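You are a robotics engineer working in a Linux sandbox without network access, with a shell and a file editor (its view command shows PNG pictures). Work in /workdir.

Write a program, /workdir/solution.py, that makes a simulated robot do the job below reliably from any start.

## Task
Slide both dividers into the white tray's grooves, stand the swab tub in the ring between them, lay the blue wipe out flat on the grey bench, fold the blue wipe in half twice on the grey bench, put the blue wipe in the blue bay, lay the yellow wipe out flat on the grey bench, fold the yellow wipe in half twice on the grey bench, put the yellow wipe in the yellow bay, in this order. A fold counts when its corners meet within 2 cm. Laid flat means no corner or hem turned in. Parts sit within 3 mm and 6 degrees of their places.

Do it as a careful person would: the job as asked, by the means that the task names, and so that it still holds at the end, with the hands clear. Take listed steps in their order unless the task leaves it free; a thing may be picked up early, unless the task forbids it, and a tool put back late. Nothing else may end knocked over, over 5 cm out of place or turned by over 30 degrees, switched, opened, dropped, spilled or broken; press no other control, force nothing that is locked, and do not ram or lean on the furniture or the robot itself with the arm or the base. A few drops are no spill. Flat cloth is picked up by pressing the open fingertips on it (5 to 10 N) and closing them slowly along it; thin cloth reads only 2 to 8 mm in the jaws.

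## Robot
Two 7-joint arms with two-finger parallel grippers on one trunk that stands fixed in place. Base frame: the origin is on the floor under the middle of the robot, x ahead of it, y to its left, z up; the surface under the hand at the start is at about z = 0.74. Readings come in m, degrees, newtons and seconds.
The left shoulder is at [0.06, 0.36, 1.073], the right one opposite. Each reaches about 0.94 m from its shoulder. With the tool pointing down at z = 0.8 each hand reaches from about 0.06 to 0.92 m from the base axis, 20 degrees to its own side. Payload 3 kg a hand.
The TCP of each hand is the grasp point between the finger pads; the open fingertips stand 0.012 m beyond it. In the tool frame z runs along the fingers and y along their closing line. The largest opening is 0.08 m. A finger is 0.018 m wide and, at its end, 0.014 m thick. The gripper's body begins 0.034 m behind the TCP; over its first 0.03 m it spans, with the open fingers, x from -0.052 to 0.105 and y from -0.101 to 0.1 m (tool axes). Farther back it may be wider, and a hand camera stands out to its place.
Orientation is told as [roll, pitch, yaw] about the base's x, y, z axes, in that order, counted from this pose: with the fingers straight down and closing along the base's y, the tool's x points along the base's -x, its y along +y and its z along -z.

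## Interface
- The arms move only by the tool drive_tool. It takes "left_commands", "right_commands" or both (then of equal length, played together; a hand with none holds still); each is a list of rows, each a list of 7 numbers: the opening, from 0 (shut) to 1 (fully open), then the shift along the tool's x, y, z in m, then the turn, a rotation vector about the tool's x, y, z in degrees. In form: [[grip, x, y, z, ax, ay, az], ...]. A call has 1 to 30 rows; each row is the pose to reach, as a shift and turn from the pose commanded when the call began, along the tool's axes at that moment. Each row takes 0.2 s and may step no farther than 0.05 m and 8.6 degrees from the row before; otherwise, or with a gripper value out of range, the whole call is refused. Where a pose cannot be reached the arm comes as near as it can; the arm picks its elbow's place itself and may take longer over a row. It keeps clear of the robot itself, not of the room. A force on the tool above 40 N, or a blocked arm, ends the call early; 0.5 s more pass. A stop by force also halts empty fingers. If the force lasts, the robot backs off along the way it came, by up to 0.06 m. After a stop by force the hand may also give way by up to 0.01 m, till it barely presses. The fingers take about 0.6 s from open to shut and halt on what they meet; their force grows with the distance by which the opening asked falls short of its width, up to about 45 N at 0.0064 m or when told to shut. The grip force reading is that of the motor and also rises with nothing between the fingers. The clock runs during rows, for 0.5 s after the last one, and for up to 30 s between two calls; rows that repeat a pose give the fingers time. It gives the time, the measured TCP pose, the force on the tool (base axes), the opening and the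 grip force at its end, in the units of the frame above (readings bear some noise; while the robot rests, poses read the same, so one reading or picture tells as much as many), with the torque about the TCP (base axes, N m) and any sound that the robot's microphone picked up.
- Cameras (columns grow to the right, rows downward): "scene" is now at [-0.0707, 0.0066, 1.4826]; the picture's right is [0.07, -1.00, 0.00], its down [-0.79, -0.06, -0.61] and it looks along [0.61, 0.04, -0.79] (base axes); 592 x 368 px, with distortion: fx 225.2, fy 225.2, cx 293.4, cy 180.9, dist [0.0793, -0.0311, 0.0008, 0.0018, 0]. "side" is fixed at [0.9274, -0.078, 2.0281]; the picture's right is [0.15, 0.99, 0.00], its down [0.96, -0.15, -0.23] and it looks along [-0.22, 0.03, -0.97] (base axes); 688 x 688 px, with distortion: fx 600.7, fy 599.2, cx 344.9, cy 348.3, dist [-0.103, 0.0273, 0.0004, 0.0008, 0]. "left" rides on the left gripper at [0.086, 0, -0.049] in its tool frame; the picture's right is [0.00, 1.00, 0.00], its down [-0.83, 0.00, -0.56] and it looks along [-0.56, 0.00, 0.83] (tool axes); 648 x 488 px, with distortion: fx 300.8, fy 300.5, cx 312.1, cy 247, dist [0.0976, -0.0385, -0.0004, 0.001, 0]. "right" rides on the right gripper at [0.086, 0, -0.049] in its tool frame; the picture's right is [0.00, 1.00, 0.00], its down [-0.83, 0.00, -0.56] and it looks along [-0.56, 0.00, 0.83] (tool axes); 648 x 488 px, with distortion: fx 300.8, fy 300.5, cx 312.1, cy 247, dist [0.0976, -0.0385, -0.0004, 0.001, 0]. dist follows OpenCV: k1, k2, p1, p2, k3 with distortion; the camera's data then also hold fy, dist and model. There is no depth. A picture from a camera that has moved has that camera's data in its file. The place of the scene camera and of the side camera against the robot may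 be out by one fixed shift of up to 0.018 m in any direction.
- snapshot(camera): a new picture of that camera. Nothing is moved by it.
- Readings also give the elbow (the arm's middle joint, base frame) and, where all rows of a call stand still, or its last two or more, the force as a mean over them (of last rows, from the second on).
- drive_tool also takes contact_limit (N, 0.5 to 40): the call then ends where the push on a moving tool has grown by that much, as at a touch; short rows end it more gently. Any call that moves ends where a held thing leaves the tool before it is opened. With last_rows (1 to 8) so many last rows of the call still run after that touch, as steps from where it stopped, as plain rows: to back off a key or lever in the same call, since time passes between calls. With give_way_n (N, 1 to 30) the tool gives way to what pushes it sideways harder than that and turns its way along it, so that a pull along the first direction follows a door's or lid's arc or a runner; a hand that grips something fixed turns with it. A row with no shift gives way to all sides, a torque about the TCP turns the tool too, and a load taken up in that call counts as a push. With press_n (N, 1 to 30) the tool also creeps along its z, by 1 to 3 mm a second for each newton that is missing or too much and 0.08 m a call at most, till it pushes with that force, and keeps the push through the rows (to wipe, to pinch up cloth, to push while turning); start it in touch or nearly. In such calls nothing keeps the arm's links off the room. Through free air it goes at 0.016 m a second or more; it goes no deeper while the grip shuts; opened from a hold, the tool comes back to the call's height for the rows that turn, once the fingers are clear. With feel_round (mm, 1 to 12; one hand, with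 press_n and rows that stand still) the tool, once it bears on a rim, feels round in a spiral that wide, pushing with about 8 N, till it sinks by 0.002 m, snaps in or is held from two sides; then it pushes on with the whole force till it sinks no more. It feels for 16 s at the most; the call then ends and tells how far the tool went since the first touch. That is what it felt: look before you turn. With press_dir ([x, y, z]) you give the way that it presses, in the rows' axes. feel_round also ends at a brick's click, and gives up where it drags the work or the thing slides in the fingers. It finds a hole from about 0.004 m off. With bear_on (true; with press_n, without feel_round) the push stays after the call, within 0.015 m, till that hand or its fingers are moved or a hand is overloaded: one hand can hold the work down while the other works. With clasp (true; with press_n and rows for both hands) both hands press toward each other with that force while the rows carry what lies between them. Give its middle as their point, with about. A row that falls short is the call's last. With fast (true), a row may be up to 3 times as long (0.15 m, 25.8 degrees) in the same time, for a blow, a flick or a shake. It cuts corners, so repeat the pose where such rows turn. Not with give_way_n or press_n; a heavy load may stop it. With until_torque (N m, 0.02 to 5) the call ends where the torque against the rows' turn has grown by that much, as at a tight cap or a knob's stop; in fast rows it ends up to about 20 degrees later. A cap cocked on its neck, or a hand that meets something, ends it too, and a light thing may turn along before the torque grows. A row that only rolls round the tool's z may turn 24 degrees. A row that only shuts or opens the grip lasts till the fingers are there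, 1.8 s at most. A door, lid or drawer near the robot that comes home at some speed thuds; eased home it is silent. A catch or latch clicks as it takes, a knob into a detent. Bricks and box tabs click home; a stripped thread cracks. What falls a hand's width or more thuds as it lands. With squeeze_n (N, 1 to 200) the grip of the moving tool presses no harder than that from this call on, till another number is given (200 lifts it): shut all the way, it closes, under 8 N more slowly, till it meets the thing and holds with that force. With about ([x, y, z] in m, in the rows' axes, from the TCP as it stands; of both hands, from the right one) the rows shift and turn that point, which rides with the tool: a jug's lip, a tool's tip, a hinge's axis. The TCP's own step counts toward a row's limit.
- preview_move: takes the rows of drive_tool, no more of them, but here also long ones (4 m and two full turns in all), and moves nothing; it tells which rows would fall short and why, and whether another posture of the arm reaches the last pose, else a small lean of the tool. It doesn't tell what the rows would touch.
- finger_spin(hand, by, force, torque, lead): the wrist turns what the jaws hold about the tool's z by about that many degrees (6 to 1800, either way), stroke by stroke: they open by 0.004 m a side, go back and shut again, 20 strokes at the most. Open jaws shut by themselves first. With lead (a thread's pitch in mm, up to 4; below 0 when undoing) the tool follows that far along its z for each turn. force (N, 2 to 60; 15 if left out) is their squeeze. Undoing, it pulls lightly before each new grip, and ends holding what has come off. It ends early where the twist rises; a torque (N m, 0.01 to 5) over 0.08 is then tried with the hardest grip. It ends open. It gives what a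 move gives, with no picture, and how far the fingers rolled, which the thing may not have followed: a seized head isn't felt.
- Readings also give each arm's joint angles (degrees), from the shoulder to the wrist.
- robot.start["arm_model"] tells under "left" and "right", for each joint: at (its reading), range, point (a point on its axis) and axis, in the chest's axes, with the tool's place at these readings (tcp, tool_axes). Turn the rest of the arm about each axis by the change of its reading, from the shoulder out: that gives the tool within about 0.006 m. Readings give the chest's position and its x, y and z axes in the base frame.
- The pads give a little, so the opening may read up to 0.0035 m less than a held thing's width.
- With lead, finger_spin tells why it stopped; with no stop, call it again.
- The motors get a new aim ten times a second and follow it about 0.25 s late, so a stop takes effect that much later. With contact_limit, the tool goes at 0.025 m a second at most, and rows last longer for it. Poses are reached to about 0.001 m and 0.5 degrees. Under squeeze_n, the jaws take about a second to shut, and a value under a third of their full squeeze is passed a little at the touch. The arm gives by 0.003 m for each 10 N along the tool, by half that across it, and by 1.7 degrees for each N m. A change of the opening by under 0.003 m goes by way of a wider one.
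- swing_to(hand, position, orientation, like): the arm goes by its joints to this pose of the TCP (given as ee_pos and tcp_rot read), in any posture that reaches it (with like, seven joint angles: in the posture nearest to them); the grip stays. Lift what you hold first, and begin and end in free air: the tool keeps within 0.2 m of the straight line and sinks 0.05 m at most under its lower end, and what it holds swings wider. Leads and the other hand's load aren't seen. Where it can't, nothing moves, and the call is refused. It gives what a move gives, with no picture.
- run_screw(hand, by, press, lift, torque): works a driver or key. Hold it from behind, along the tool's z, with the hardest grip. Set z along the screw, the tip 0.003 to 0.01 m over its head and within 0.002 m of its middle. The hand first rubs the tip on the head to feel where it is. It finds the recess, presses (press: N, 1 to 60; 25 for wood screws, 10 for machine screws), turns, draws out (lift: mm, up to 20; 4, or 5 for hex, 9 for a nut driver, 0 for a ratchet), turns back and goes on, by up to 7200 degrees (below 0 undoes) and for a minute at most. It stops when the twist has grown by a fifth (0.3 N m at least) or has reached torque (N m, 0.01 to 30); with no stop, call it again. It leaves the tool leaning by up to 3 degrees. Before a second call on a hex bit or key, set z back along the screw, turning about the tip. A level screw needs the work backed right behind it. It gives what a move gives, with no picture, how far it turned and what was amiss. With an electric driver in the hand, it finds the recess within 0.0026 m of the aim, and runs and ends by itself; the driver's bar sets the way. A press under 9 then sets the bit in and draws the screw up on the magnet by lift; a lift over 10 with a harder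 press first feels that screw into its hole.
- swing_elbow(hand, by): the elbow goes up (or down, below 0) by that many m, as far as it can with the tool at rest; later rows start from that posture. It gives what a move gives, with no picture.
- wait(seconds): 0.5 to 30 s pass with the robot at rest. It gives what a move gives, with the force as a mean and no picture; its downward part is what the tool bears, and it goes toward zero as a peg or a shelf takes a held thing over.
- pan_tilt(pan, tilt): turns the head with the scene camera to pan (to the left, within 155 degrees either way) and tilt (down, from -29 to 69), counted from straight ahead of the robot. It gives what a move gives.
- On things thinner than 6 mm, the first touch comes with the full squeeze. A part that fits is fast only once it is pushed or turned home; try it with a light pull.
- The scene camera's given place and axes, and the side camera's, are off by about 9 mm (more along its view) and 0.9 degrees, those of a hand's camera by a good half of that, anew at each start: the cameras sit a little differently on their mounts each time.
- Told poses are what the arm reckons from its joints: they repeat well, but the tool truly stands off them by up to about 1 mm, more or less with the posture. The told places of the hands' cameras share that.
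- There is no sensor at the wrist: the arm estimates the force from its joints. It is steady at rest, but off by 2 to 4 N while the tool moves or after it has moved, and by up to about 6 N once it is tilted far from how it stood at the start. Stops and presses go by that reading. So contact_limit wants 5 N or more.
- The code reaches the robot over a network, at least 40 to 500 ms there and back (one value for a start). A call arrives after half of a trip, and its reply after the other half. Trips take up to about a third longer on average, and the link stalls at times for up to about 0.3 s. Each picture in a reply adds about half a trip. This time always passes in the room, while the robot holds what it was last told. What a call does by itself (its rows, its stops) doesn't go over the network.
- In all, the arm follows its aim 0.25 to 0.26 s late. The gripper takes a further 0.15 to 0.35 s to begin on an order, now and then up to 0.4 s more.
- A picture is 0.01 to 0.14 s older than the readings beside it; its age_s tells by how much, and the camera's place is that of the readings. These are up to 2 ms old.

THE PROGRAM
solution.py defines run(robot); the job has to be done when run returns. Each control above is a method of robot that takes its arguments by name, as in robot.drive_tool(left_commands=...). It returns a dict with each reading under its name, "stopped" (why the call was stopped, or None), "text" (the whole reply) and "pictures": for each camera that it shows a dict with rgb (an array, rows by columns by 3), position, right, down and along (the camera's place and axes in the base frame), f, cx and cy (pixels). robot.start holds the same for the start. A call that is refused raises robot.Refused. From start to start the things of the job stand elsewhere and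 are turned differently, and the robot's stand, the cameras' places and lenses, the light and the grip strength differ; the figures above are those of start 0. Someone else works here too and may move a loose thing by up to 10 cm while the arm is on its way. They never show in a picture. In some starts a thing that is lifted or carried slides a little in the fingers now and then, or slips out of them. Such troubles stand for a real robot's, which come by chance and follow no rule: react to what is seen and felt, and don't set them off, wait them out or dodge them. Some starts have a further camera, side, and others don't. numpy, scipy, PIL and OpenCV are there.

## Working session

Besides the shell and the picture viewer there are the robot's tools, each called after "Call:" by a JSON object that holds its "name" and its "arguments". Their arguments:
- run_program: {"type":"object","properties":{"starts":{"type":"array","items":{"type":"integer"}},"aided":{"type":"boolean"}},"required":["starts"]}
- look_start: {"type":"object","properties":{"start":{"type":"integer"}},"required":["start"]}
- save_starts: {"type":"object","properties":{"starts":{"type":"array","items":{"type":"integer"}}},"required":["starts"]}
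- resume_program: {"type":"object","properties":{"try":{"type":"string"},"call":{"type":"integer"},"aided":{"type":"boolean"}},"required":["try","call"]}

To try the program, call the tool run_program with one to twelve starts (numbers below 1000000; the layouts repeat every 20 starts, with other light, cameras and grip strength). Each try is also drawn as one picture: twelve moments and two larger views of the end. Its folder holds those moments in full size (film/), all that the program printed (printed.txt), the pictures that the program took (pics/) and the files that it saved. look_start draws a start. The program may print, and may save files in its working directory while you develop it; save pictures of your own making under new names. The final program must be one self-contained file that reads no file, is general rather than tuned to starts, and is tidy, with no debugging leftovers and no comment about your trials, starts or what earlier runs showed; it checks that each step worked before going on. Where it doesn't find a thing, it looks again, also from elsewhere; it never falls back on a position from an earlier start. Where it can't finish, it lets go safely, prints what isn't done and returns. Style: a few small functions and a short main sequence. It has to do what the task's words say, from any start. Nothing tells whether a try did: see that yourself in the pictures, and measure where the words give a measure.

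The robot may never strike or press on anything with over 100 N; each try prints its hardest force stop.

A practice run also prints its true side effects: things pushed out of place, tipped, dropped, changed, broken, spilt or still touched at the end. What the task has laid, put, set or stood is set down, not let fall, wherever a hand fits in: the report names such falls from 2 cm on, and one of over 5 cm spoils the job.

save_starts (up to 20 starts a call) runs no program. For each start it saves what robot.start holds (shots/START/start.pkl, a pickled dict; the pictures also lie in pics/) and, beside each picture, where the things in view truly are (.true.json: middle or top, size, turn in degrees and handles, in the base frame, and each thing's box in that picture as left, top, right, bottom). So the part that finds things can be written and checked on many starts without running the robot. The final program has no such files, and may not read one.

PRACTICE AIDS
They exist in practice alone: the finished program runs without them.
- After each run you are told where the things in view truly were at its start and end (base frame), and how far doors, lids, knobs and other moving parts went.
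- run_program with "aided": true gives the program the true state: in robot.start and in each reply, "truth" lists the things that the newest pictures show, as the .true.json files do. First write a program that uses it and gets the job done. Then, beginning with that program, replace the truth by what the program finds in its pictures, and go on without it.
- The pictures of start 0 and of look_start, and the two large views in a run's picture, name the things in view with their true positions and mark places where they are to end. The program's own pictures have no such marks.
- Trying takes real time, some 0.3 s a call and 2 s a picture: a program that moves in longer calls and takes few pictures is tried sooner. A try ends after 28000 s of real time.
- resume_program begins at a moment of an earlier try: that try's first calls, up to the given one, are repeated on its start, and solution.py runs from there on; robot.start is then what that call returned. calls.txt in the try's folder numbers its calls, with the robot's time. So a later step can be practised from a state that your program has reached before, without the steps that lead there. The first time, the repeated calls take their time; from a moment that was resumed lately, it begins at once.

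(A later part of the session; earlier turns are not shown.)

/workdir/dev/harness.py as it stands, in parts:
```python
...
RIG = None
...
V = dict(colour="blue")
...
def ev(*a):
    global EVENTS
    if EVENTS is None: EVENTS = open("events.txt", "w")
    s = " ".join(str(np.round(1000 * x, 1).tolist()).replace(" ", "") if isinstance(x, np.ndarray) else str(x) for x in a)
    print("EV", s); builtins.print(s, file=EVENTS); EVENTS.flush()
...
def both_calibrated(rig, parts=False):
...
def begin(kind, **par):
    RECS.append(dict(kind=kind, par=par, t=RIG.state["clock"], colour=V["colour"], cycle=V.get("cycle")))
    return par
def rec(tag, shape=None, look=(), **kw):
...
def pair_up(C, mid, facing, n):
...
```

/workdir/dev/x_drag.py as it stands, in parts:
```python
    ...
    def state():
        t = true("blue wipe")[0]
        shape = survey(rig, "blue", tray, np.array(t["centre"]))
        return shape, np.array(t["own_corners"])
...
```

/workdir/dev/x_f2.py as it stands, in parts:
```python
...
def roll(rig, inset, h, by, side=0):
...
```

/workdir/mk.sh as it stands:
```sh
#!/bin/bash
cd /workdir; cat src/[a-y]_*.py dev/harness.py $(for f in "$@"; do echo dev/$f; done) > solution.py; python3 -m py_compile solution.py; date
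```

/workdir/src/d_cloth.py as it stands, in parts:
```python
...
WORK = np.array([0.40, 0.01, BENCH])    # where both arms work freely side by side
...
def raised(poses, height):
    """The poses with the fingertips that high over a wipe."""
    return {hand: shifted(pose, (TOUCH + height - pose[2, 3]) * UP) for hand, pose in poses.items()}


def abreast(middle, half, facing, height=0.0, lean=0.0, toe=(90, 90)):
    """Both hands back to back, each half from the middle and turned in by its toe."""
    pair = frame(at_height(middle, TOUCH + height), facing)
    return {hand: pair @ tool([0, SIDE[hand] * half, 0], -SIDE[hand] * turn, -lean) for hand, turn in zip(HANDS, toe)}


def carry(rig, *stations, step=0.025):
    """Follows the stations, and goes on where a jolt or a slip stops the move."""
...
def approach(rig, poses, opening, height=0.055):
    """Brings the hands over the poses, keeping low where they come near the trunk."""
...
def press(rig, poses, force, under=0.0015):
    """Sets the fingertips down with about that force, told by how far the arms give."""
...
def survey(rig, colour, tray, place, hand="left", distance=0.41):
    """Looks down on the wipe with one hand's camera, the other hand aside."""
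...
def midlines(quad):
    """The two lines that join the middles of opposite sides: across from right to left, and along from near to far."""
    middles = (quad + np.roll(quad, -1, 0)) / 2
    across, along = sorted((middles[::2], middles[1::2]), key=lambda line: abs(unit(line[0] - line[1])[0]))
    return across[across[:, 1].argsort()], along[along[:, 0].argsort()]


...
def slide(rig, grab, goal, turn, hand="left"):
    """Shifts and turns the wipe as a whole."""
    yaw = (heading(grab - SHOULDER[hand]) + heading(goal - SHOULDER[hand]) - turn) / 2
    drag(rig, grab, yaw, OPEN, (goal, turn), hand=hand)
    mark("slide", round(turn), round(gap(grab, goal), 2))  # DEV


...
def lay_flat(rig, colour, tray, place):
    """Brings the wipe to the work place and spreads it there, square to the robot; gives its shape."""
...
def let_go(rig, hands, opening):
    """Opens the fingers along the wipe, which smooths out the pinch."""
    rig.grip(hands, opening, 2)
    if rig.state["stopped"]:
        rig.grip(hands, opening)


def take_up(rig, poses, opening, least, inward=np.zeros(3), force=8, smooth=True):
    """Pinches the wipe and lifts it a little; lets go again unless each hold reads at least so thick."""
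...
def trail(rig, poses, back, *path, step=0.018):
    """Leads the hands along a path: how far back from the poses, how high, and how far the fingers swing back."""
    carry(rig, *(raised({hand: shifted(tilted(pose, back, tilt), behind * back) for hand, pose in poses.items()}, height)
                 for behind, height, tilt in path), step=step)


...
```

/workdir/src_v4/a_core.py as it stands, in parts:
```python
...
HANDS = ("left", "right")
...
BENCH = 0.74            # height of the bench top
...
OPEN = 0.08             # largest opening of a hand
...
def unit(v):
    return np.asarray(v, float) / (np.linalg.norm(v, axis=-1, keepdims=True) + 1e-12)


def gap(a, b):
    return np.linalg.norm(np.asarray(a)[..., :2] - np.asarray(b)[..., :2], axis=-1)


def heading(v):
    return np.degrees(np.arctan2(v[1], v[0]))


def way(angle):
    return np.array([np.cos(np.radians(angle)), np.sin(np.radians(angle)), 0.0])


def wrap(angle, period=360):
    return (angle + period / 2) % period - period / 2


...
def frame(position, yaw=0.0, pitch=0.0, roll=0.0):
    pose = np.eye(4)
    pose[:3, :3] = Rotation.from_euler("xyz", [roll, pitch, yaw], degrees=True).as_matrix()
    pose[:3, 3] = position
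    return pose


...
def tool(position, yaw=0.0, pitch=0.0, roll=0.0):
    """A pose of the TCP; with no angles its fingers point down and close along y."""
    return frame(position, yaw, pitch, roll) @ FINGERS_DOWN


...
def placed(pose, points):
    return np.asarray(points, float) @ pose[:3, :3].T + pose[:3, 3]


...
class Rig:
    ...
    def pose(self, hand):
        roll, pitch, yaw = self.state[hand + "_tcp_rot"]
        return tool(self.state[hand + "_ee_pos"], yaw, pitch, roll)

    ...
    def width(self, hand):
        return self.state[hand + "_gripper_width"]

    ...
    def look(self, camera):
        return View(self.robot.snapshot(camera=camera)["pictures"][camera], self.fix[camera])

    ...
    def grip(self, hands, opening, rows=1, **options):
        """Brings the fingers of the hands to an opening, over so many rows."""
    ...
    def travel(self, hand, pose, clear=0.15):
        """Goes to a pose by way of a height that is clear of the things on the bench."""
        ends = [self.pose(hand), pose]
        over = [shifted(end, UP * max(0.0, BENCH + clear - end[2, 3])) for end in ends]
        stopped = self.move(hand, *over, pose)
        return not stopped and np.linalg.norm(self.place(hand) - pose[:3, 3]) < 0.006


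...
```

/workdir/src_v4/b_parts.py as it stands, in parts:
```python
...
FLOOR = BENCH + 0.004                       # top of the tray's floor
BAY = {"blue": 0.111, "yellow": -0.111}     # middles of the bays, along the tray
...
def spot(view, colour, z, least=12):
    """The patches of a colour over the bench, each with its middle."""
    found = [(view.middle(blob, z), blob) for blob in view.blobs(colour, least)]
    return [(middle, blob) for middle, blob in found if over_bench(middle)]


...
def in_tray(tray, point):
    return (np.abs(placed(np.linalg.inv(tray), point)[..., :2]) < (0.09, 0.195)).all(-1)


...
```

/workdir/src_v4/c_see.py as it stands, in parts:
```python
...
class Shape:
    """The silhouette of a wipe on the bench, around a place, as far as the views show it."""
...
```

```bash
cd /workdir; python3 dev/an.py 042 F1 F2 tidy bay | cut -c1-220
```

```text
== F1
100.0 op=30 w2.0,2.4 pre [[-7,1],[-3,-6]] -> [[-5,-9],[4,-1]] W10 top13
100.1 op=30 w2.0,2.4 pre [[-3,1],[-8,-5]] -> [[3,0],[3,3]] W4 top15
101.0 op=30 w2.0,2.2 pre [[-4,-6],[-4,-12]] -> [[0,-7],[2,-7]] W9 top12
101.1 op=30 w2.0,2.2 pre [[-4,1],[-6,1]] -> [[1,0],[1,4]] W5 top14
102.0 op=30 w2.2,2.2 pre [[-8,1],[-9,-9]] -> [[4,-12],[-5,-11]] W13 top11
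102.1 op=30 w1.8,2.2 pre [[-10,1],[-11,-10]] -> [[-7,-11],[-6,-8]] W15 top13
103.0 op=30 w2.2,2.2 pre [[-5,22],[-6,11]] -> [[4,7],[-1,11]] W13 top13
103.1 op=30 w2.2,2.4 pre [[-7,2],[-6,2]] -> [[0,1],[0,4]] W4 top12
104.0 op=30 w2.1,2.1 pre [[-10,4],[-13,0]] -> [[5,-11],[-28,-9]] W30 top13
104.1 op=30 w2.3,2.3 pre [[-7,1],[-13,3]] -> [[1,1],[1,6]] W6 top12
105.0 op=30 w1.7,2.3 pre [[-10,0],[-7,-5]] -> [[49,-14],[3,-18]] W51 top23
105.1 op=30 w2.0,2.3 pre [[-7,4],[-5,4]] -> [[2,0],[1,5]] W6 top11
106.0 op=30 w2.3,2.3 pre [[-6,-2],[-3,-6]] -> [[2,-5],[3,-2]] W6 top13
106.1 op=30 w2.3,2.3 pre [[-4,4],[-6,1]] -> [[2,3],[3,5]] W7 top12
107.0 op=30 w8.6,2.2 pre [[-11,-3],[-8,-6]] -> [[-7,-22],[-37,-21]] W43 top13
107.1 op=30 w1.9,1.9 pre [[-9,2],[-8,2]] -> [[1,-1],[2,3]] W4 top12
108.0 op=30 w2.2,2.4 pre [[-6,-5],[-9,-10]] -> [[1,-5],[1,-5]] W7 top11
108.1 op=30 w2.2,9.7 pre [[-7,0],[-9,-3]] -> [[3,-11],[-26,-9]] W28 top13
109.0 op=30 w2.3,2.3 pre [[-9,5],[-4,0]] -> [[2,3],[1,2]] W5 top15
109.1 op=30 w2.3,2.3 pre [[-11,-5],[-4,3]] -> [[4,-9],[0,-1]] W12 top14
111.0 op=30 w2.0,2.0 pre [[-3,3],[-5,3]] -> [[1,2],[0,3]] W8 top13
111.1 op=30 w2.4,2.0 pre [[0,6],[-6,2]] -> [[3,1],[1,5]] W6 top13
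113.0 op=30 w2.2,1.8 pre [[-6,-9],[-9,-12]] -> [[1,-13],[-4,-10]] W14 top24
113.1 op=30 w2.5,2.2 pre [[-9,3],[-10,0]] -> [[0,0],[1,5]] W5 top18
== F2
103.0 op=64 turn=-90 end=tilt w3.8,3.8/3.8,3.8 pre [[-10,0],[8,5]] hang[-4,14,3] held[-17,5,0] -> d[-2,13,3] e[8,11,7] z[9,3,2] W17 top16 [134,123,121,128]
106.1 op=64 turn=-90 end=tilt w4.2,3.8/3.8,3.8 pre [[-4,1],[4,2]] hang[-1,12,2] held[-11,8,0] -> d[0,14,1] e[6,15,5] z[6,0,3] W21 top19 [133,125,122,126]
101.1 op=64 turn=-90 end=up w4.0,3.7/3.7,3.3 pre [[-1,-2],[4,-2]] hang[-1,8,8] held[-10,8,11] -> d[1,16,14] e[8,12,13] z[4,-1,-2] W20 top24 [129,126,127,130]
105.0 op=64 turn=-90 end=up w4.3,3.8/3.8,3.8 pre [[7,0],[-27,45]] hang[7,-4,25] held[-3,-10,23] -> d[12,1,29] e[-1,8,42] z[2,1,0] W51 top25 [131,133,123,135]
107.1 op=64 turn=-90 end=up w3.8,4.5/3.8,4.2 pre [[1,0],[3,0]] hang[4,19,7] held[-4,19,8] -> d[9,25,7] e[11,22,8] z[3,-2,2] W33 top21 [137,124,123,133]
109.1 op=64 turn=-90 end=up w4.6,4.2/4.2,4.2 pre [[7,2],[-2,5]] hang[7,17,18] held[-8,6,16] -> d[16,23,24] e[7,8,10] z[16,1,0] W26 top20 [126,124,128,132]
107.0 op=64 turn=90 end=tilt w3.5,3.8/3.5,3.5 pre [[-19,-29],[19,1]] hang[-13,16,-8] held[-22,7,-8] -> d[-3,25,-8] e[23,29,31] z[7,0,0] W38 top23 [134,131,136,141]
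111.0 op=64 turn=90 end=tilt w7.1,6.1/6.5,3.7 pre [[5,0],[0,2]] hang[15,16,7] held[0,6,5] -> d[11,11,8] e[1,-3,-1] z[7,4,1] W13 top21 [123,125,124,121]
105.1 op=64 turn=90 end=up w8.4,3.8/5.8,3.8 pre [[7,0],[2,2]] hang[12,15,11] held[5,10,8] -> d[14,16,9] e[-3,-5,-2] z[3,1,1] W17 top17 [124,122,124,125]
109.0 op=64 turn=90 end=up w4.6,4.9/4.6,4.2 pre [[7,0],[3,0]] hang[15,17,18] held[3,9,15] -> d[14,16,17] e[-8,-12,-10] z[6,2,0] W20 top26 [128,127,126,129]
104.1 op=68 turn=-90 end=tilt w3.8,6.5/3.6,5.1 pre [[2,-1],[10,-2]] hang[7,25,0] held[0,23,0] -> d[8,28,1] e[11,19,2] z[3,-2,2] W34 top16 [140,122,123,136]
113.0 op=68 turn=-90 end=tilt w3.6,6.8/3.6,4.0 pre [[15,3],[-8,7]] hang[11,14,16] held[2,10,16] -> d[12,15,17] e[5,17,4] z[6,2,1] W23 top25 [131,124,117,126]
113.1 op=68 turn=-90 end=tilt w3.6,4.3/3.6,4.0 pre [[2,-2],[6,-1]] hang[12,29,4] held[0,19,2] -> d[14,27,3] e[18,23,4] z[4,-1,3] W35 top15 [137,121,121,143]
100.0 op=68 turn=-90 end=up w3.6,4.4/3.6,4.0 pre [[9,6],[0,-3]] hang[16,20,19] held[2,10,18] -> d[23,27,27] e[-4,2,-1] z[2,1,-2] W27 top26 [125,125,125,123]
102.1 op=68 turn=-90 end=up w3.1,7.5/3.1,7.3 pre [[15,-4],[-4,-3]] hang[16,16,17] held[9,14,16] -> d[24,23,23] e[12,12,3] z[4,2,1] W27 top19 [130,121,117,131]
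103.1 op=68 turn=-90 end=up w3.5,4.6/3.5,4.6 pre [[-1,-1],[3,-1]] hang[-4,4,2] held[-14,0,0] -> d[-1,7,2] e[6,4,0] z[4,1,1] W9 top20 [118,123,123,127]
106.0 op=68 turn=-90 end=up w3.8,4.9/3.4,4.9 pre [[2,0],[-5,-1]] hang[5,12,13] held[2,10,14] -> d[15,16,17] e[14,22,9] z[5,1,0] W27 top33 [122,123,110,136]
108.1 op=68 turn=-90 end=up w3.7,4.6/3.7,4.3 pre [[14,-21],[-7,8]] hang[18,11,14] held[14,12,15] -> d[27,19,17] e[32,3,7] z[-1,-1,-2] W42 top18 [136,119,119,137]
104.0 op=68 turn=90 end=tilt w4.0,3.6/4.0,3.6 pre [[-4,-19],[16,13]] hang[-10,5,6] held[-23,2,1] -> d[-9,6,4] e[29,21,24] z[6,1,0] W31 top17 [134,128,122,129]
108.0 op=68 turn=90 end=tilt w11.8,4.0/11.3,3.9 pre [[0,1],[9,1]] hang[-2,15,-1] held[-11,8,-2] -> d[-1,15,0] e[-4,-13,-2] z[8,2,2] W20 top20 [127,125,127,134]
100.1 op=68 turn=90 end=up w4.4,4.0/4.4,4.0 pre [[5,4],[0,3]] hang[6,7,4] held[-9,-3,4] -> d[7,8,7] e[-2,-4,-1] z[4,2,0] W9 top20 [126,125,124,121]
101.0 op=68 turn=90 end=up w3.7,3.3/3.7,3.3 pre [[-5,3],[10,1]] hang[1,18,-2] held[-10,10,-4] -> d[20,29,1] e[-14,-16,-5] z[7,0,5] W33 top16 [136,122,122,136]
102.0 op=68 turn=90 end=up w4.2,4.4/4.0,4.2 pre [[-7,-8],[15,1]] hang[-12,6,3] held[-24,2,1] -> d[-3,8,1] e[18,14,-3] z[3,0,1] W21 top17 [142,133,119,127]
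111.1 op=68 turn=90 end=up w5.8,3.7/5.4,3.7 pre [[6,-1],[1,2]] hang[0,11,10] held[-7,6,5] -> d[-3,11,8] e[9,-2,1] z[3,3,2] W18 top22 [130,122,122,118]
== tidy
102.0 depth=20 slow=0 w64.9/0.0 d[11,16,-1] e[15,4,-3] z[3,0,1] W21 -> d[15,5,-4] e[-13,-16,1] z[2,0,1] W23 top14 [144,133,120,125]
102.1 depth=20 slow=0 w5.3/4.4 d[8,8,14] e[25,25,18] z[4,2,1] W27 -> d[11,7,8] e[-4,-1,-14] z[6,0,0] W16 top23 [122,122,122,112]
111.0 depth=20 slow=0 w5.1/5.1 d[8,6,5] e[-7,-10,-6] z[7,4,1] W13 -> d[0,1,-1] e[7,9,1] z[12,9,8] W14 top19 [125,124,122,116]
113.0 depth=20 slow=0 w4.0/4.0 d[5,-1,9] e[12,23,15] z[6,2,1] W23 -> d[3,-5,8] e[-4,9,7] z[8,4,2] W16 top27 [134,129,113,104]
113.1 depth=20 slow=0 w1.4/1.4 d[-3,3,-1] e[23,35,5] z[4,-1,3] W35 -> d[-135,-147,1] e[4,13,-1] z[-7,-5,2] W149 top34 [81,142,106,111]
100.1 depth=20 slow=1 w5.6/5.6 d[4,3,4] e[-6,-8,-6] z[4,2,0] W9 -> d[-179,-7,-2] e[129,13,2] z[74,21,5] W233 top75 [129,141,175,267]
101.0 depth=20 slow=1 w2.9/2.6 d[4,9,-3] e[-24,-32,-4] z[7,0,5] W33 -> d[13,16,3] e[11,3,7] z[4,0,0] W18 top22 [110,126,127,126]
103.0 depth=20 slow=1 w3.5/3.5 d[-7,1,-3] e[4,17,7] z[9,3,2] W17 -> d[-6,1,1] e[-7,-1,-2] z[7,5,2] W11 top12 [123,124,123,123]
106.1 depth=20 slow=1 w4.6/4.6 d[-4,-1,-3] e[4,21,4] z[6,0,3] W21 -> d[-1,2,-1] e[3,12,5] z[6,-2,0] W13 top16 [126,125,124,123]
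107.0 depth=20 slow=1 w2.9/2.9 d[14,38,16] e[18,3,28] z[7,0,0] W38 -> d[71,93,23] e[74,50,-15] z[12,0,0] W105 top33 [135,112,139,135]
109.0 depth=20 slow=1 w4.6/4.6 d[4,3,5] e[-16,-20,-19] z[6,2,0] W20 -> d[1,1,2] e[-3,-9,-12] z[9,3,1] W12 top20 [124,124,127,131]
100.0 depth=28 slow=0 w4.4/4.4 d[19,18,20] e[13,21,18] z[2,1,-2] W27 -> d[12,17,8] e[76,11,14] z[62,8,-2] W99 top73 [96,138,96,139]
103.1 depth=28 slow=0 w14.3/5.9 d[-5,2,1] e[4,8,1] z[4,1,1] W9 -> d[0,2,2] e[-4,-2,-1] z[8,5,3] W9 top18 [118,125,121,120]
104.1 depth=28 slow=0 w4.6/4.6 d[-2,6,-1] e[13,33,2] z[3,-2,2] W34 -> d[10,11,4] e[-18,0,-10] z[4,0,3] W21 top32 [128,127,123,97]
108.0 depth=28 slow=0 w5.4/5.4 d[-4,1,-1] e[-2,-20,-1] z[8,2,2] W20 -> d[1,6,1] e[5,-7,-2] z[8,3,1] W14 top17 [122,124,127,127]
109.1 depth=28 slow=0 w53.2/5.3 d[6,11,10] e[16,22,24] z[16,1,0] W26 -> d[2,10,8] e[-4,1,3] z[13,5,3] W14 top18 [127,127,126,116]
101.1 depth=28 slow=1 w4.4/4.4 d[-5,3,1] e[6,20,19] z[4,-1,-2] W20 -> d[3,8,6] e[-1,6,7] z[6,-1,-2] W12 top20 [129,126,121,120]
104.0 depth=28 slow=1 w5.1/5.1 d[14,19,20] e[27,11,14] z[6,1,0] W31 -> d[30,35,32] e[31,21,28] z[4,0,0] W43 top17 [127,127,123,128]
105.0 depth=28 slow=1 w2.3/2.3 d[9,-5,-9] e[8,6,50] z[2,1,0] W51 -> d[-6,-25,-9] e[-13,-52,-11] z[2,2,2] W58 top32 [121,137,117,118]
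105.1 depth=28 slow=1 w6.7/6.7 d[8,8,5] e[-12,-15,-8] z[3,1,1] W17 -> d[4,3,0] e[-4,-8,-10] z[10,9,7] W13 top19 [124,124,122,121]
106.0 depth=28 slow=1 w5.3/5.3 d[1,-4,6] e[21,27,18] z[5,1,0] W27 -> d[13,9,11] e[3,5,1] z[6,1,0] W14 top24 [111,126,120,121]
107.1 depth=28 slow=1 w3.5/3.5 d[-1,2,-1] e[14,33,11] z[3,-2,2] W33 -> d[-33,6,6] e[17,22,6] z[25,-4,0] W49 top30 [111,126,124,127]
108.1 depth=28 slow=1 w3.1/3.0 d[-4,11,7] e[42,16,17] z[-1,-1,-2] W42 -> d[-2,16,8] e[23,6,8] z[2,-2,-2] W25 top24 [129,125,119,102]
111.1 depth=28 slow=1 w28.6/4.1 d[4,6,6] e[8,-9,-5] z[3,3,2] W18 -> d[6,8,6] e[7,2,3] z[10,7,5] W13 top24 [119,129,122,110]
== bay
100.0 depth=18 slow=0 w0.0/0.0 d[12,17,8] e[76,11,14] z[62,8,-2] W99 -> d[-64,-8,-13] e[57,21,12] z[-1,2,-1] W86 top28 [115,115,115,115]
103.0 depth=18 slow=0 w3.8/3.8 d[-6,1,1] e[-7,-1,-2] z[7,5,2] W11 -> d[-6,1,1] e[-7,4,4] z[8,6,2] W14 top17 [128,125,120,123]
104.0 depth=18 slow=0 w50.0/0.0 d[30,35,32] e[31,21,28] z[4,0,0] W43 -> d[29,34,31] e[31,22,27] z[4,0,0] W43 top17 [116,116,116,116]
105.1 depth=18 slow=0 w5.5/5.5 d[4,3,0] e[-4,-8,-10] z[10,9,7] W13 -> d[16,13,10] e[2,1,-3] z[3,1,1] W17 top24 [125,130,133,117]
111.1 depth=18 slow=0 w4.4/4.4 d[6,8,6] e[7,2,3] z[10,7,5] W13 -> d[11,11,9] e[6,3,5] z[7,4,2] W14 top28 [124,126,131,116]
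113.0 depth=18 slow=0 w3.2/3.2 d[3,-5,8] e[-4,9,7] z[8,4,2] W16 -> d[1,-3,13] e[-14,-1,-6] z[9,5,3] W17 top30 [123,141,131,109]
101.0 depth=18 slow=1 w4.4/4.4 d[13,16,3] e[11,3,7] z[4,0,0] W18 -> d[-15,13,-18] e[-24,-2,-32] z[221,43,-7] W228 top247 [135,112,155,107]
102.0 depth=18 slow=1 w3.7/3.7 d[15,5,-4] e[-13,-16,1] z[2,0,1] W23 -> d[-33,-34,-3] e[-83,-85,-47] z[11,1,0] W91 top35 [115,158,127,118]
102.1 depth=18 slow=1 w16.9/6.4 d[11,7,8] e[-4,-1,-14] z[6,0,0] W16 -> d[8,7,8] e[-1,-1,-14] z[7,0,2] W17 top25 [120,128,127,117]
104.1 depth=18 slow=1 w4.6/4.6 d[10,11,4] e[-18,0,-10] z[4,0,3] W21 -> d[22,6,9] e[-16,-10,-13] z[0,0,2] W27 top28 [122,127,129,121]
106.0 depth=18 slow=1 w6.5/6.5 d[13,9,11] e[3,5,1] z[6,1,0] W14 -> d[24,21,24] e[-2,-2,-9] z[5,0,0] W25 top28 [121,129,135,118]
106.1 depth=18 slow=1 w4.9/4.9 d[-1,2,-1] e[3,12,5] z[6,-2,0] W13 -> d[-48,7,-5] e[-1,6,6] z[16,-2,0] W58 top23 [130,127,132,120]
107.0 depth=18 slow=1 w1.9/1.9 d[71,93,23] e[74,50,-15] z[12,0,0] W105 -> d[6,55,29] e[-3,27,43] z[87,45,40] W87 top248 [109,148,161,148]
108.0 depth=18 slow=1 w5.1/5.1 d[1,6,1] e[5,-7,-2] z[8,3,1] W14 -> d[4,8,1] e[6,-8,0] z[7,5,1] W15 top22 [121,125,127,130]
109.0 depth=18 slow=1 w4.6/4.6 d[1,1,2] e[-3,-9,-12] z[9,3,1] W12 -> d[-19,-4,-2] e[-40,-10,4] z[200,-22,-31] W236 top247 [106,97,116,157]
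100.1 depth=25 slow=0 w4.4/4.4 d[-179,-7,-2] e[129,13,2] z[74,21,5] W233 -> d[30,-6,-10] e[13,1,3] z[22,181,183] W183 top263 [184,137,176,134]
108.1 depth=25 slow=0 w4.8/4.8 d[-2,16,8] e[23,6,8] z[2,-2,-2] W25 -> d[6,23,5] e[16,3,11] z[1,-1,-1] W23 top28 [132,126,134,115]
113.1 depth=25 slow=0 w8.6/8.3 d[-135,-147,1] e[4,13,-1] z[-7,-5,2] W149 -> d[-22,-21,5] e[-12,-20,12] z[-179,-174,28] W210 top270 [261,164,86,140]
101.1 depth=25 slow=1 w5.7/5.7 d[3,8,6] e[-1,6,7] z[6,-1,-2] W12 -> d[-13,4,2] e[-1,6,6] z[28,0,-3] W35 top36 [128,125,130,129]
103.1 depth=25 slow=1 w6.5/6.5 d[0,2,2] e[-4,-2,-1] z[8,5,3] W9 -> d[-2,2,1] e[-9,-6,-1] z[12,4,2] W15 top24 [126,126,122,120]
105.0 depth=25 slow=1 w4.9/4.9 d[-6,-25,-9] e[-13,-52,-11] z[2,2,2] W58 -> d[4,-28,-11] e[16,-25,9] z[7,4,5] W51 top34 [120,135,121,119]
107.1 depth=25 slow=1 w4.2/4.2 d[-33,6,6] e[17,22,6] z[25,-4,0] W49 -> d[-37,7,4] e[28,20,4] z[24,-1,3] W52 top33 [117,127,116,131]
109.1 depth=25 slow=1 w5.7/5.3 d[2,10,8] e[-4,1,3] z[13,5,3] W14 -> d[12,14,15] e[-8,-3,-1] z[6,2,1] W16 top20 [135,123,125,123]
111.0 depth=25 slow=1 w5.4/5.4 d[0,1,-1] e[7,9,1] z[12,9,8] W14 -> d[22,8,36] e[-59,-14,-19] z[213,11,-15] W232 top244 [107,160,91,133]
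```

```bash
cd /workdir; sed -n '76,135p' dev/x_b4.py; grep -n "def put_in_bay" -A45 dev/x_b2.py | head -90
```

```text
def take_by_corner(rig, shape, outward, p):
    rec("pre", shape, back=way(outward))
    quad = shape.quad()
    quad = np.roll(quad, -(quad @ way(outward)).argmax(), 0)
    out = unit(unit(quad[0] - quad[1]) + unit(quad[0] - quad[3]))
    flip = 180 * (abs(wrap(heading(out) + 135)) < 60)
    approach(rig, {"left": ASIDE["left"]}, OPEN, 0.1)
    poses = {"right": tool(quad[0] - p["depth"] * out, heading(out) + flip)}
    approach(rig, poses, OPEN)
    press(rig, poses, 1, 0.003)
    if p["slow"]:
        rig.state = rig.robot.drive_tool(right_commands=[[1 - k / 20, 0.0002 * (k % 2), 0, 0, 0, 0, 0] for k in range(1, 21)])
    rig.grip(poses, 0.0)
    rec("shut", widths=np.array([rig.width("right")]), look=["right"], back=out)
    trail(rig, poses, -out, (0.012, 0.04, 0), (0.06, 0.16, 0))
    held(rig, poses, back=out, hull=true(V["colour"] + " wipe"))
    return flip

def set_down(rig, poses, back, floor, behind):
    trail(rig, poses, back, (behind, 0.15, 0), (behind - 0.005, 0.085, 0), (0.02, 0.045, 0), (0, floor + 0.012, 0), (0, floor + 0.004, 0))
    let_go(rig, poses, 0.028)
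    lift_off(rig, poses, 0.045)
    rec("open", back=-back)
    rig.grip(poses, 0.0)
    trail(rig, poses, back, (0.015, 0.045, 0), (0.015, floor + 0.004, 0), (0.015, floor + 0.004, 0), (0.015, 0.035, 0), step=0.008)
    rec("dab0", back=-back)
    trail(rig, poses, back, (-0.003, 0.035, 0), (-0.003, floor + 0.004, 0), (-0.003, floor + 0.004, 0), (-0.003, 0.06, 0), step=0.008)
    rec("dab1", look=["right"], back=-back)

def tidy(rig, colour, tray, shape, **kw):
    p = begin("tidy", **dict(dict(depth=pick(0.02, 0.028), slow=pick(0, 1)), **kw))
    flip = take_by_corner(rig, shape, V["out"], p)
    V["out"] = -45 if flip else 45
    out = way(V["out"])
    set_down(rig, {"right": tool(WORK + 0.06 * out, V["out"] + flip)}, -out, 0, 0.06)
    shape = survey(rig, colour, tray, WORK)
    rec("post", shape, back=out)
    return shape

def put_in_bay(rig, colour, tray, shape, **kw):
    p = begin("bay", **dict(dict(depth=pick(0.018, 0.025), slow=pick(0, 1)), **kw))
    take_by_corner(rig, shape, V["out"], p)
    side = np.sign(BAY[colour])
    corner = tray @ frame([0.057, side * 0.166, 0], side * 45)
    poses, back = {"right": corner @ tool([-p["depth"], 0, 0])}, -corner[:3, 0]
    carry(rig, raised({"right": rig.pose("right")}, 0.2), raised({"right": tray @ tool([0, 0.15, 0])}, 0.25))
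    if side < 0:
        rig.state = rig.robot.swing_elbow(hand="right", by=0.1)
    trail(rig, poses, back, (0.045, 0.25, 0), step=0.03)
    set_down(rig, poses, back, 0.004, 0.045)
    rig.travel("right", tool(placed(tray, [0, BAY[colour], 0.25]), 0, 15))
    view = rig.look("right")
    rec("post", Shape([view], colour, placed(tray, [0, BAY[colour], 0]), z=FLOOR + 0.003, reach=0.1), back=-back)
    return True

def find_wipe(rig, colour, tray):
    found = [middle for middle, blob in spot(rig.look("scene"), colour, BENCH + 0.015, 20) if not in_tray(tray, middle)]
    return found[0] if found else WORK

def experiment(rig):
100:def put_in_bay(rig, colour, tray, shape, **kw):
101-    for attempt in range(3):
102-        p = begin("bay", **dict(dict(depth=pick(0.02, 0.026), roll=pick(3, 6)), **kw))
103-        if take_by_spine(rig, shape, p):
104-            break
105-        shape = done(rig, colour, tray)
106-    else:
107-        return None
108-    bay = tray @ frame([0, BAY[colour], 0], 90 + 90 * np.sign(BAY[colour]))
109-    poses, back = {"right": bay @ tool([0, 0, 0], 90)}, -bay[:3, 0]
110-    if BAY[colour] < 0:
111-        carry(rig, raised({"right": bay @ tool([-0.1, 0.3, 0], 90)}, 0.2), raised({"right": bay @ tool([0, 0.22, 0], 90)}, 0.23))
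112-        rig.state = rig.robot.swing_elbow(hand="right", by=0.1)
113-        trail(rig, poses, back, (0, 0.22, 25), (0.12, 0.2, 35), step=0.025)
114-    else:
115-        carry(rig, raised({"right": tool(WORK + [0.12, -0.05, 0], 45)}, 0.18), raised(poses, 0.18))
116-        trail(rig, poses, back, (0.13, 0.17, 25), step=0.025)
117-    trail(rig, poses, back, (0.13, 0.13, 35), step=0.025)
118-    trail(rig, poses, back, (0.06, 0.105, 35), (-0.02, 0.065, 35), (-0.048, 0.04, 25), (-0.033, 0.02, 20), step=0.012)
119-    let_go(rig, poses, 0.03)
120-    trail(rig, poses, back, (-0.043, 0.04, 20), (-0.063, 0.07, 10), (-0.04, 0.13, 0), step=0.012)
121-    rig.travel("right", tool(bay[:3, 3] + [0.0, 0, 0.25], 0, 15))
122-    view = rig.look("right")
123-    rec("post", Shape([view], colour, bay[:3, 3], z=FLOOR + 0.003, reach=0.1), back=back)
124-    return True
125-
126-def find_wipe(rig, colour, tray):
127-    found = [middle for middle, blob in spot(rig.look("scene"), colour, BENCH + 0.015, 20) if not in_tray(tray, middle)]
128-    return found[0] if found else WORK
129-
130-def experiment(rig):
131-    global RNG
132-    RNG = np.random.default_rng(int(np.asarray(rig.robot.start["pictures"]["scene"]["rgb"]).sum()) + 1)
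133-    tray = both_calibrated(rig, True)
134-    for V["cycle"], colour in enumerate(BAY):
135-        V["colour"] = colour
136-        ev("CYCLE")
137-        begin("flat")
138-        shape = lay_flat(rig, colour, tray, find_wipe(rig, colour, tray))
139-        rec("post", shape)
140-        for step in (fold_once, fold_again, *[hop] * pick(0, 1), put_in_bay):
141-            shape = step(rig, colour, tray, shape)
142-            if shape is None: return note("stopped at", colour, step.__name__)
```

View /workdir/start0/pics/000_side.png

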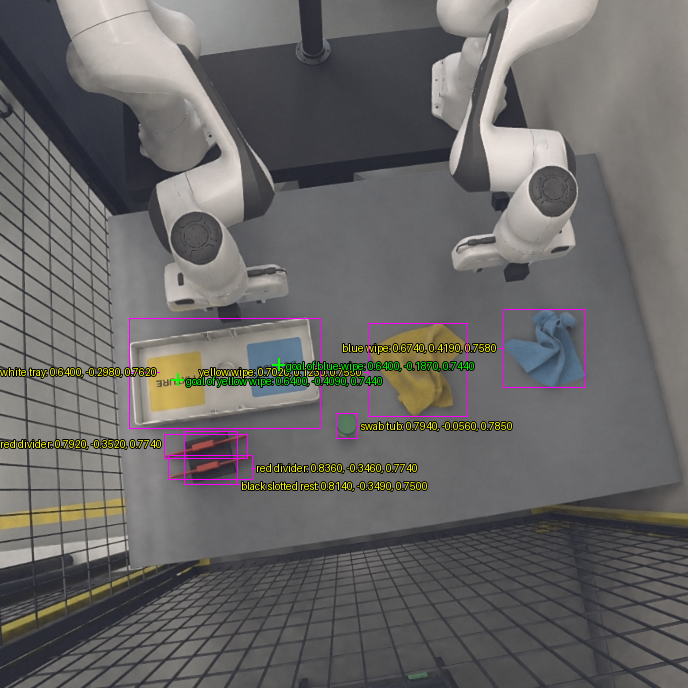

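```bash
cd /workdir; cp -r src src_v5; cat > src/e_fold.py <<'EOF'


# ---------------------------------------------------------------- folding and stowing a wipe

CORNER = 135        # heading of the loose corners of a wipe that has been folded twice


def crease(shape, inset):
    """Middle, half length and facing of the line across the wipe on which the hands take it."""
    (right, left), _ = midlines(shape.quad())
    return (left + right) / 2, max(gap(left, right) / 2 - inset, 0.046), heading(left - right) - 90


def sight(rig, colour, tray, shape, inset, opening, lean):
    """Brings both hands over the crease and finds it anew from both sides."""
    middle, half, facing = crease(shape, inset)
    approach(rig, abreast(middle, max(half, 0.085), facing, lean=lean), opening, 0.125)
    return Shape([rig.look(hand) for hand in HANDS], colour, middle, lambda points: in_tray(tray, points), reach=0.17)


def fold_once(rig, colour, tray, shape):
    """Lifts the flat wipe by its middle line, so that it hangs in half, and trails it down again."""
    begin("F1"); rec("far", shape)  # DEV
    shape = sight(rig, colour, tray, shape, 0.022, 0.03, 0)
    middle, half, facing = crease(shape, 0.022)
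    pair_up(rec("pre", shape, mid=middle, facing=facing), middle, facing, 1); V["pics"] = 0  # DEV
    if any(take_up(rig, abreast(middle, half, facing), opening, 0.0015) for opening in (0.03, 0.04, 0.05)):
        poses = abreast(WORK - [0.04, 0, 0], half, 0)
        trail(rig, poses, way(0), (0.04, 0.1, 0), (0.17, 0.15, 0), step=0.025)
        trail(rig, poses, way(0), (0.17, 0.12, 0), (0.11, 0.088, 0), (0.06, 0.05, 0), (0, 0.006, 0))
        let_go(rig, poses, 0.035)
        trail(rig, poses, way(0), (0, 0.003, 0), (-0.04, 0.003, 0), (-0.04, 0.023, 0), (-0.02, 0.06, 0), step=0.01)
    shape = survey(rig, colour, tray, WORK)
    rec("post", shape)  # DEV
    return shape


def fold_again(rig, colour, tray, shape):
    """Turns the halved wipe lengthwise, its loose edges to the left, and halves it in the same way."""
    p = begin("F2", op=pick(0.064, 0.067), off=pick(0.0, -0.002))  # DEV
    for _ in range(3):
        across, _ = sorted(midlines(shape.quad()), key=lambda line: gap(*line))
        facing = wrap(heading(across[1] - across[0]) - 60, 180) - 30
        if -8 < facing < 15 and gap(shape.middle, WORK) < 0.04:
            break
        slide(rig, across.mean(0), WORK, 4 - facing)
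        shape = survey(rig, colour, tray, WORK)
    shape = sight(rig, colour, tray, shape, 0.017, p["op"], 9)
    middle, half, facing = crease(shape, 0.017)
    middle = middle + p["off"] * way(0)
    pair_up(rec("pre", shape, mid=middle, facing=facing + 180), middle, facing + 180, 2)  # DEV
    if take_up(rig, abreast(middle, half, facing, lean=9), p["op"], 0.0027):
        poses = abreast(WORK + [0.05, 0, 0], half, 0, lean=9)
        trail(rig, poses, way(180), (0.05, 0.12, 0))
        rec("hang")  # DEV
        trail(rig, poses, way(180), (0.07, 0.135, 25), (0.13, 0.135, 50), (0.245, 0.13, 50), (0.245, 0.083, 50), step=0.025)
        trail(rig, poses, way(180), (0.19, 0.07, 50), (0.14, 0.052, 48), (0.06, 0.045, 44), (0.04, 0.034, 37), (0.02, 0.018, 25))
        let_go(rig, poses, 0.035)
        trail(rig, poses, way(180), (-0.015, 0.018, 25), (-0.02, 0.04, 0), (0, 0.06, 0), step=0.01)
    carry(rig, abreast(WORK, half + 0.05, 0, 0.06, 9))
    shape = survey(rig, colour, tray, WORK, "right", 0.28)
    rec("post", shape, back=way(180)); V["pics"] = 1  # DEV
    return shape


def take_corner(rig, shape, p):
    """Closes the right hand round the four loose corners, which gathers them, and lifts the folded wipe."""
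    quad = shape.quad()
    quad = np.roll(quad, -(quad @ way(CORNER)).argmax(), 0)
    out = unit(unit(quad[0] - quad[1]) + unit(quad[0] - quad[3]))
    poses = {"right": tool(quad[0] - p["depth"] * out, heading(out))}
    rec("pre", shape, back=out)  # DEV
    approach(rig, poses, OPEN)
    press(rig, poses, 0.5, 0.003)
    for _ in range(3):
        w = rig.width("right") / OPEN
        rig.state = rig.robot.drive_tool(right_commands=[[min(w, 1) * (1 - k / 20), 0.0002 * (k % 2), 0, 0, 0, 0, 0] for k in range(1, 21)])
        if not rig.state["stopped"]:
            break
    rig.grip(poses, 0.0)
    rec("shut", widths=np.array([rig.width("right")]), look=["right"], back=out)  # DEV
    trail(rig, poses, -out, (0.012, 0.04, 0), (0.06, 0.16, 0))
    rec("held", widths=np.array([rig.width("right")]), back=out)  # DEV


def set_down(rig, corner, p):
    """Lays the folded wipe down with its loose corners at a frame whose x points out over them."""
    poses, back, floor = {"right": corner @ tool([-p["depth"], 0, 0])}, -corner[:3, 0], corner[2, 3] - BENCH
    trail(rig, poses, back, (0.045, 0.15, 0), (0.04, 0.085, 0), (0.02, 0.045, 0), (0, floor + 0.012, 0), (0, floor + 0.004, 0))
    rec("down", back=-back)  # DEV
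    let_go(rig, poses, p["open"])
    rec("open", look=["right"], back=-back)  # DEV
    trail(rig, poses, back, (0, 0.02, 0), step=0.01)
    rig.opening["right"] = 0.07
    trail(rig, poses, back, (0, 0.045, 0), (0, 0.045, 0), (0, 0.045, 0), (0, 0.08, 0), (0.06, 0.08, 0))
    rec("off", back=-back)  # DEV
    rig.grip(poses, 0.0)
    trail(rig, poses, back, (0.05, 0.03, 0), (0.015, floor + 0.012, 0), (0.015, floor + 0.002, 0), (0.015, floor + 0.002, 0), (0.015, floor + 0.014, 0),
          (-0.004, floor + 0.012, 0), (-0.004, floor + 0.002, 0), (-0.004, floor + 0.002, 0), (-0.004, 0.06, 0), step=0.008)


def neaten(rig, colour, tray, shape, **kw):
    p = begin("hop", **dict(dict(depth=pick(0.022, 0.028), open=pick(0.035, 0.055)), **kw))  # DEV
    take_corner(rig, shape, p)
    set_down(rig, frame(WORK + [0, 0.035, 0], CORNER), p)
    shape = survey(rig, colour, tray, WORK + [0.05, -0.02, 0], "right", 0.28)
    rec("post", shape, back=way(CORNER))  # DEV
    return shape


def put_in_bay(rig, colour, tray, shape, **kw):
    p = begin("bay", **dict(dict(depth=pick(0.022, 0.028), open=pick(0.035, 0.05)), **kw))  # DEV
    take_corner(rig, shape, p)
    side = np.sign(BAY[colour])
    corner = tray @ frame([0.057, side * 0.166, 0], side * 45)
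    carry(rig, raised({"right": rig.pose("right")}, 0.2), raised({"right": tray @ tool([0, 0.15, 0])}, 0.25))
    if side < 0:
        rig.state = rig.robot.swing_elbow(hand="right", by=0.1)
    carry(rig, raised({"right": corner @ tool([-0.07, 0, 0])}, 0.25))
    set_down(rig, corner, p)
    rig.travel("right", tool(placed(tray, [0, BAY[colour], 0.25]), 0, 15))
    shape = Shape([rig.look("right")], colour, placed(tray, [0, BAY[colour], 0]), z=FLOOR + 0.003, reach=0.1)
    rec("post", shape, back=corner[:3, 0])  # DEV
    return shape


def find_wipe(rig, colour, tray):
    found = [middle for middle, blob in spot(rig.look("scene"), colour, BENCH + 0.015, 20) if not in_tray(tray, middle)]
    return found[0] if found else WORK
EOF
cat >> dev/harness.py <<'EOF'
RNG = None
def pick(*a):
    global RNG
    if RNG is None: RNG = np.random.default_rng(int(sum(np.asarray(p["rgb"]).sum() for p in RIG.robot.start.get("pictures", {}).values())) + 1)
    return a[RNG.integers(len(a))]
EOF
cat > dev/x_b6.py <<'EOF'

def experiment(rig):
    tray = both_calibrated(rig, True)
    for V["cycle"], colour in enumerate(BAY):
        V["colour"] = colour
        ev("CYCLE")
        begin("flat")
        shape = lay_flat(rig, colour, tray, find_wipe(rig, colour, tray))
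        rec("post", shape)
        for step in (fold_once, fold_again, neaten, put_in_bay):
            shape = step(rig, colour, tray, shape)
EOF
cat dev/x_fix.py; cat dev/res.py; ./mk.sh x_b6.py
```

```text
def resumed(rig):
    rig.fix.update({k: np.array(v) for k, v in {'left': [-0.0016056628899253766, 0.0006670513071582985, 0.002970725213511801, 0.002379815975384813, -0.0042748472407320185, 0.0006022892498558789], 'right': [-0.00047611793391396176, -0.003194964483680406, 0.011514694154603771, 0.0035054907202939595, 0.00950341475547035, -0.0016548529296376193]}.items()})
    return frame([0.64, -0.298, 0.744])
import pickle,sys
V=pickle.load(open(f'/workdir/runs/{sys.argv[1]}/views.pkl','rb'))
F={c:[v['fix'].tolist() for v in V if v['cam']==c][-1] for c in ('left','right')}
open('/workdir/dev/x_fix.py','w').write(f"\ndef resumed(rig):\n    rig.fix.update({{k: np.array(v) for k, v in {F}.items()}})\n    return frame([0.64, -0.298, 0.744])\n")
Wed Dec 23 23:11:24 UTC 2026
```

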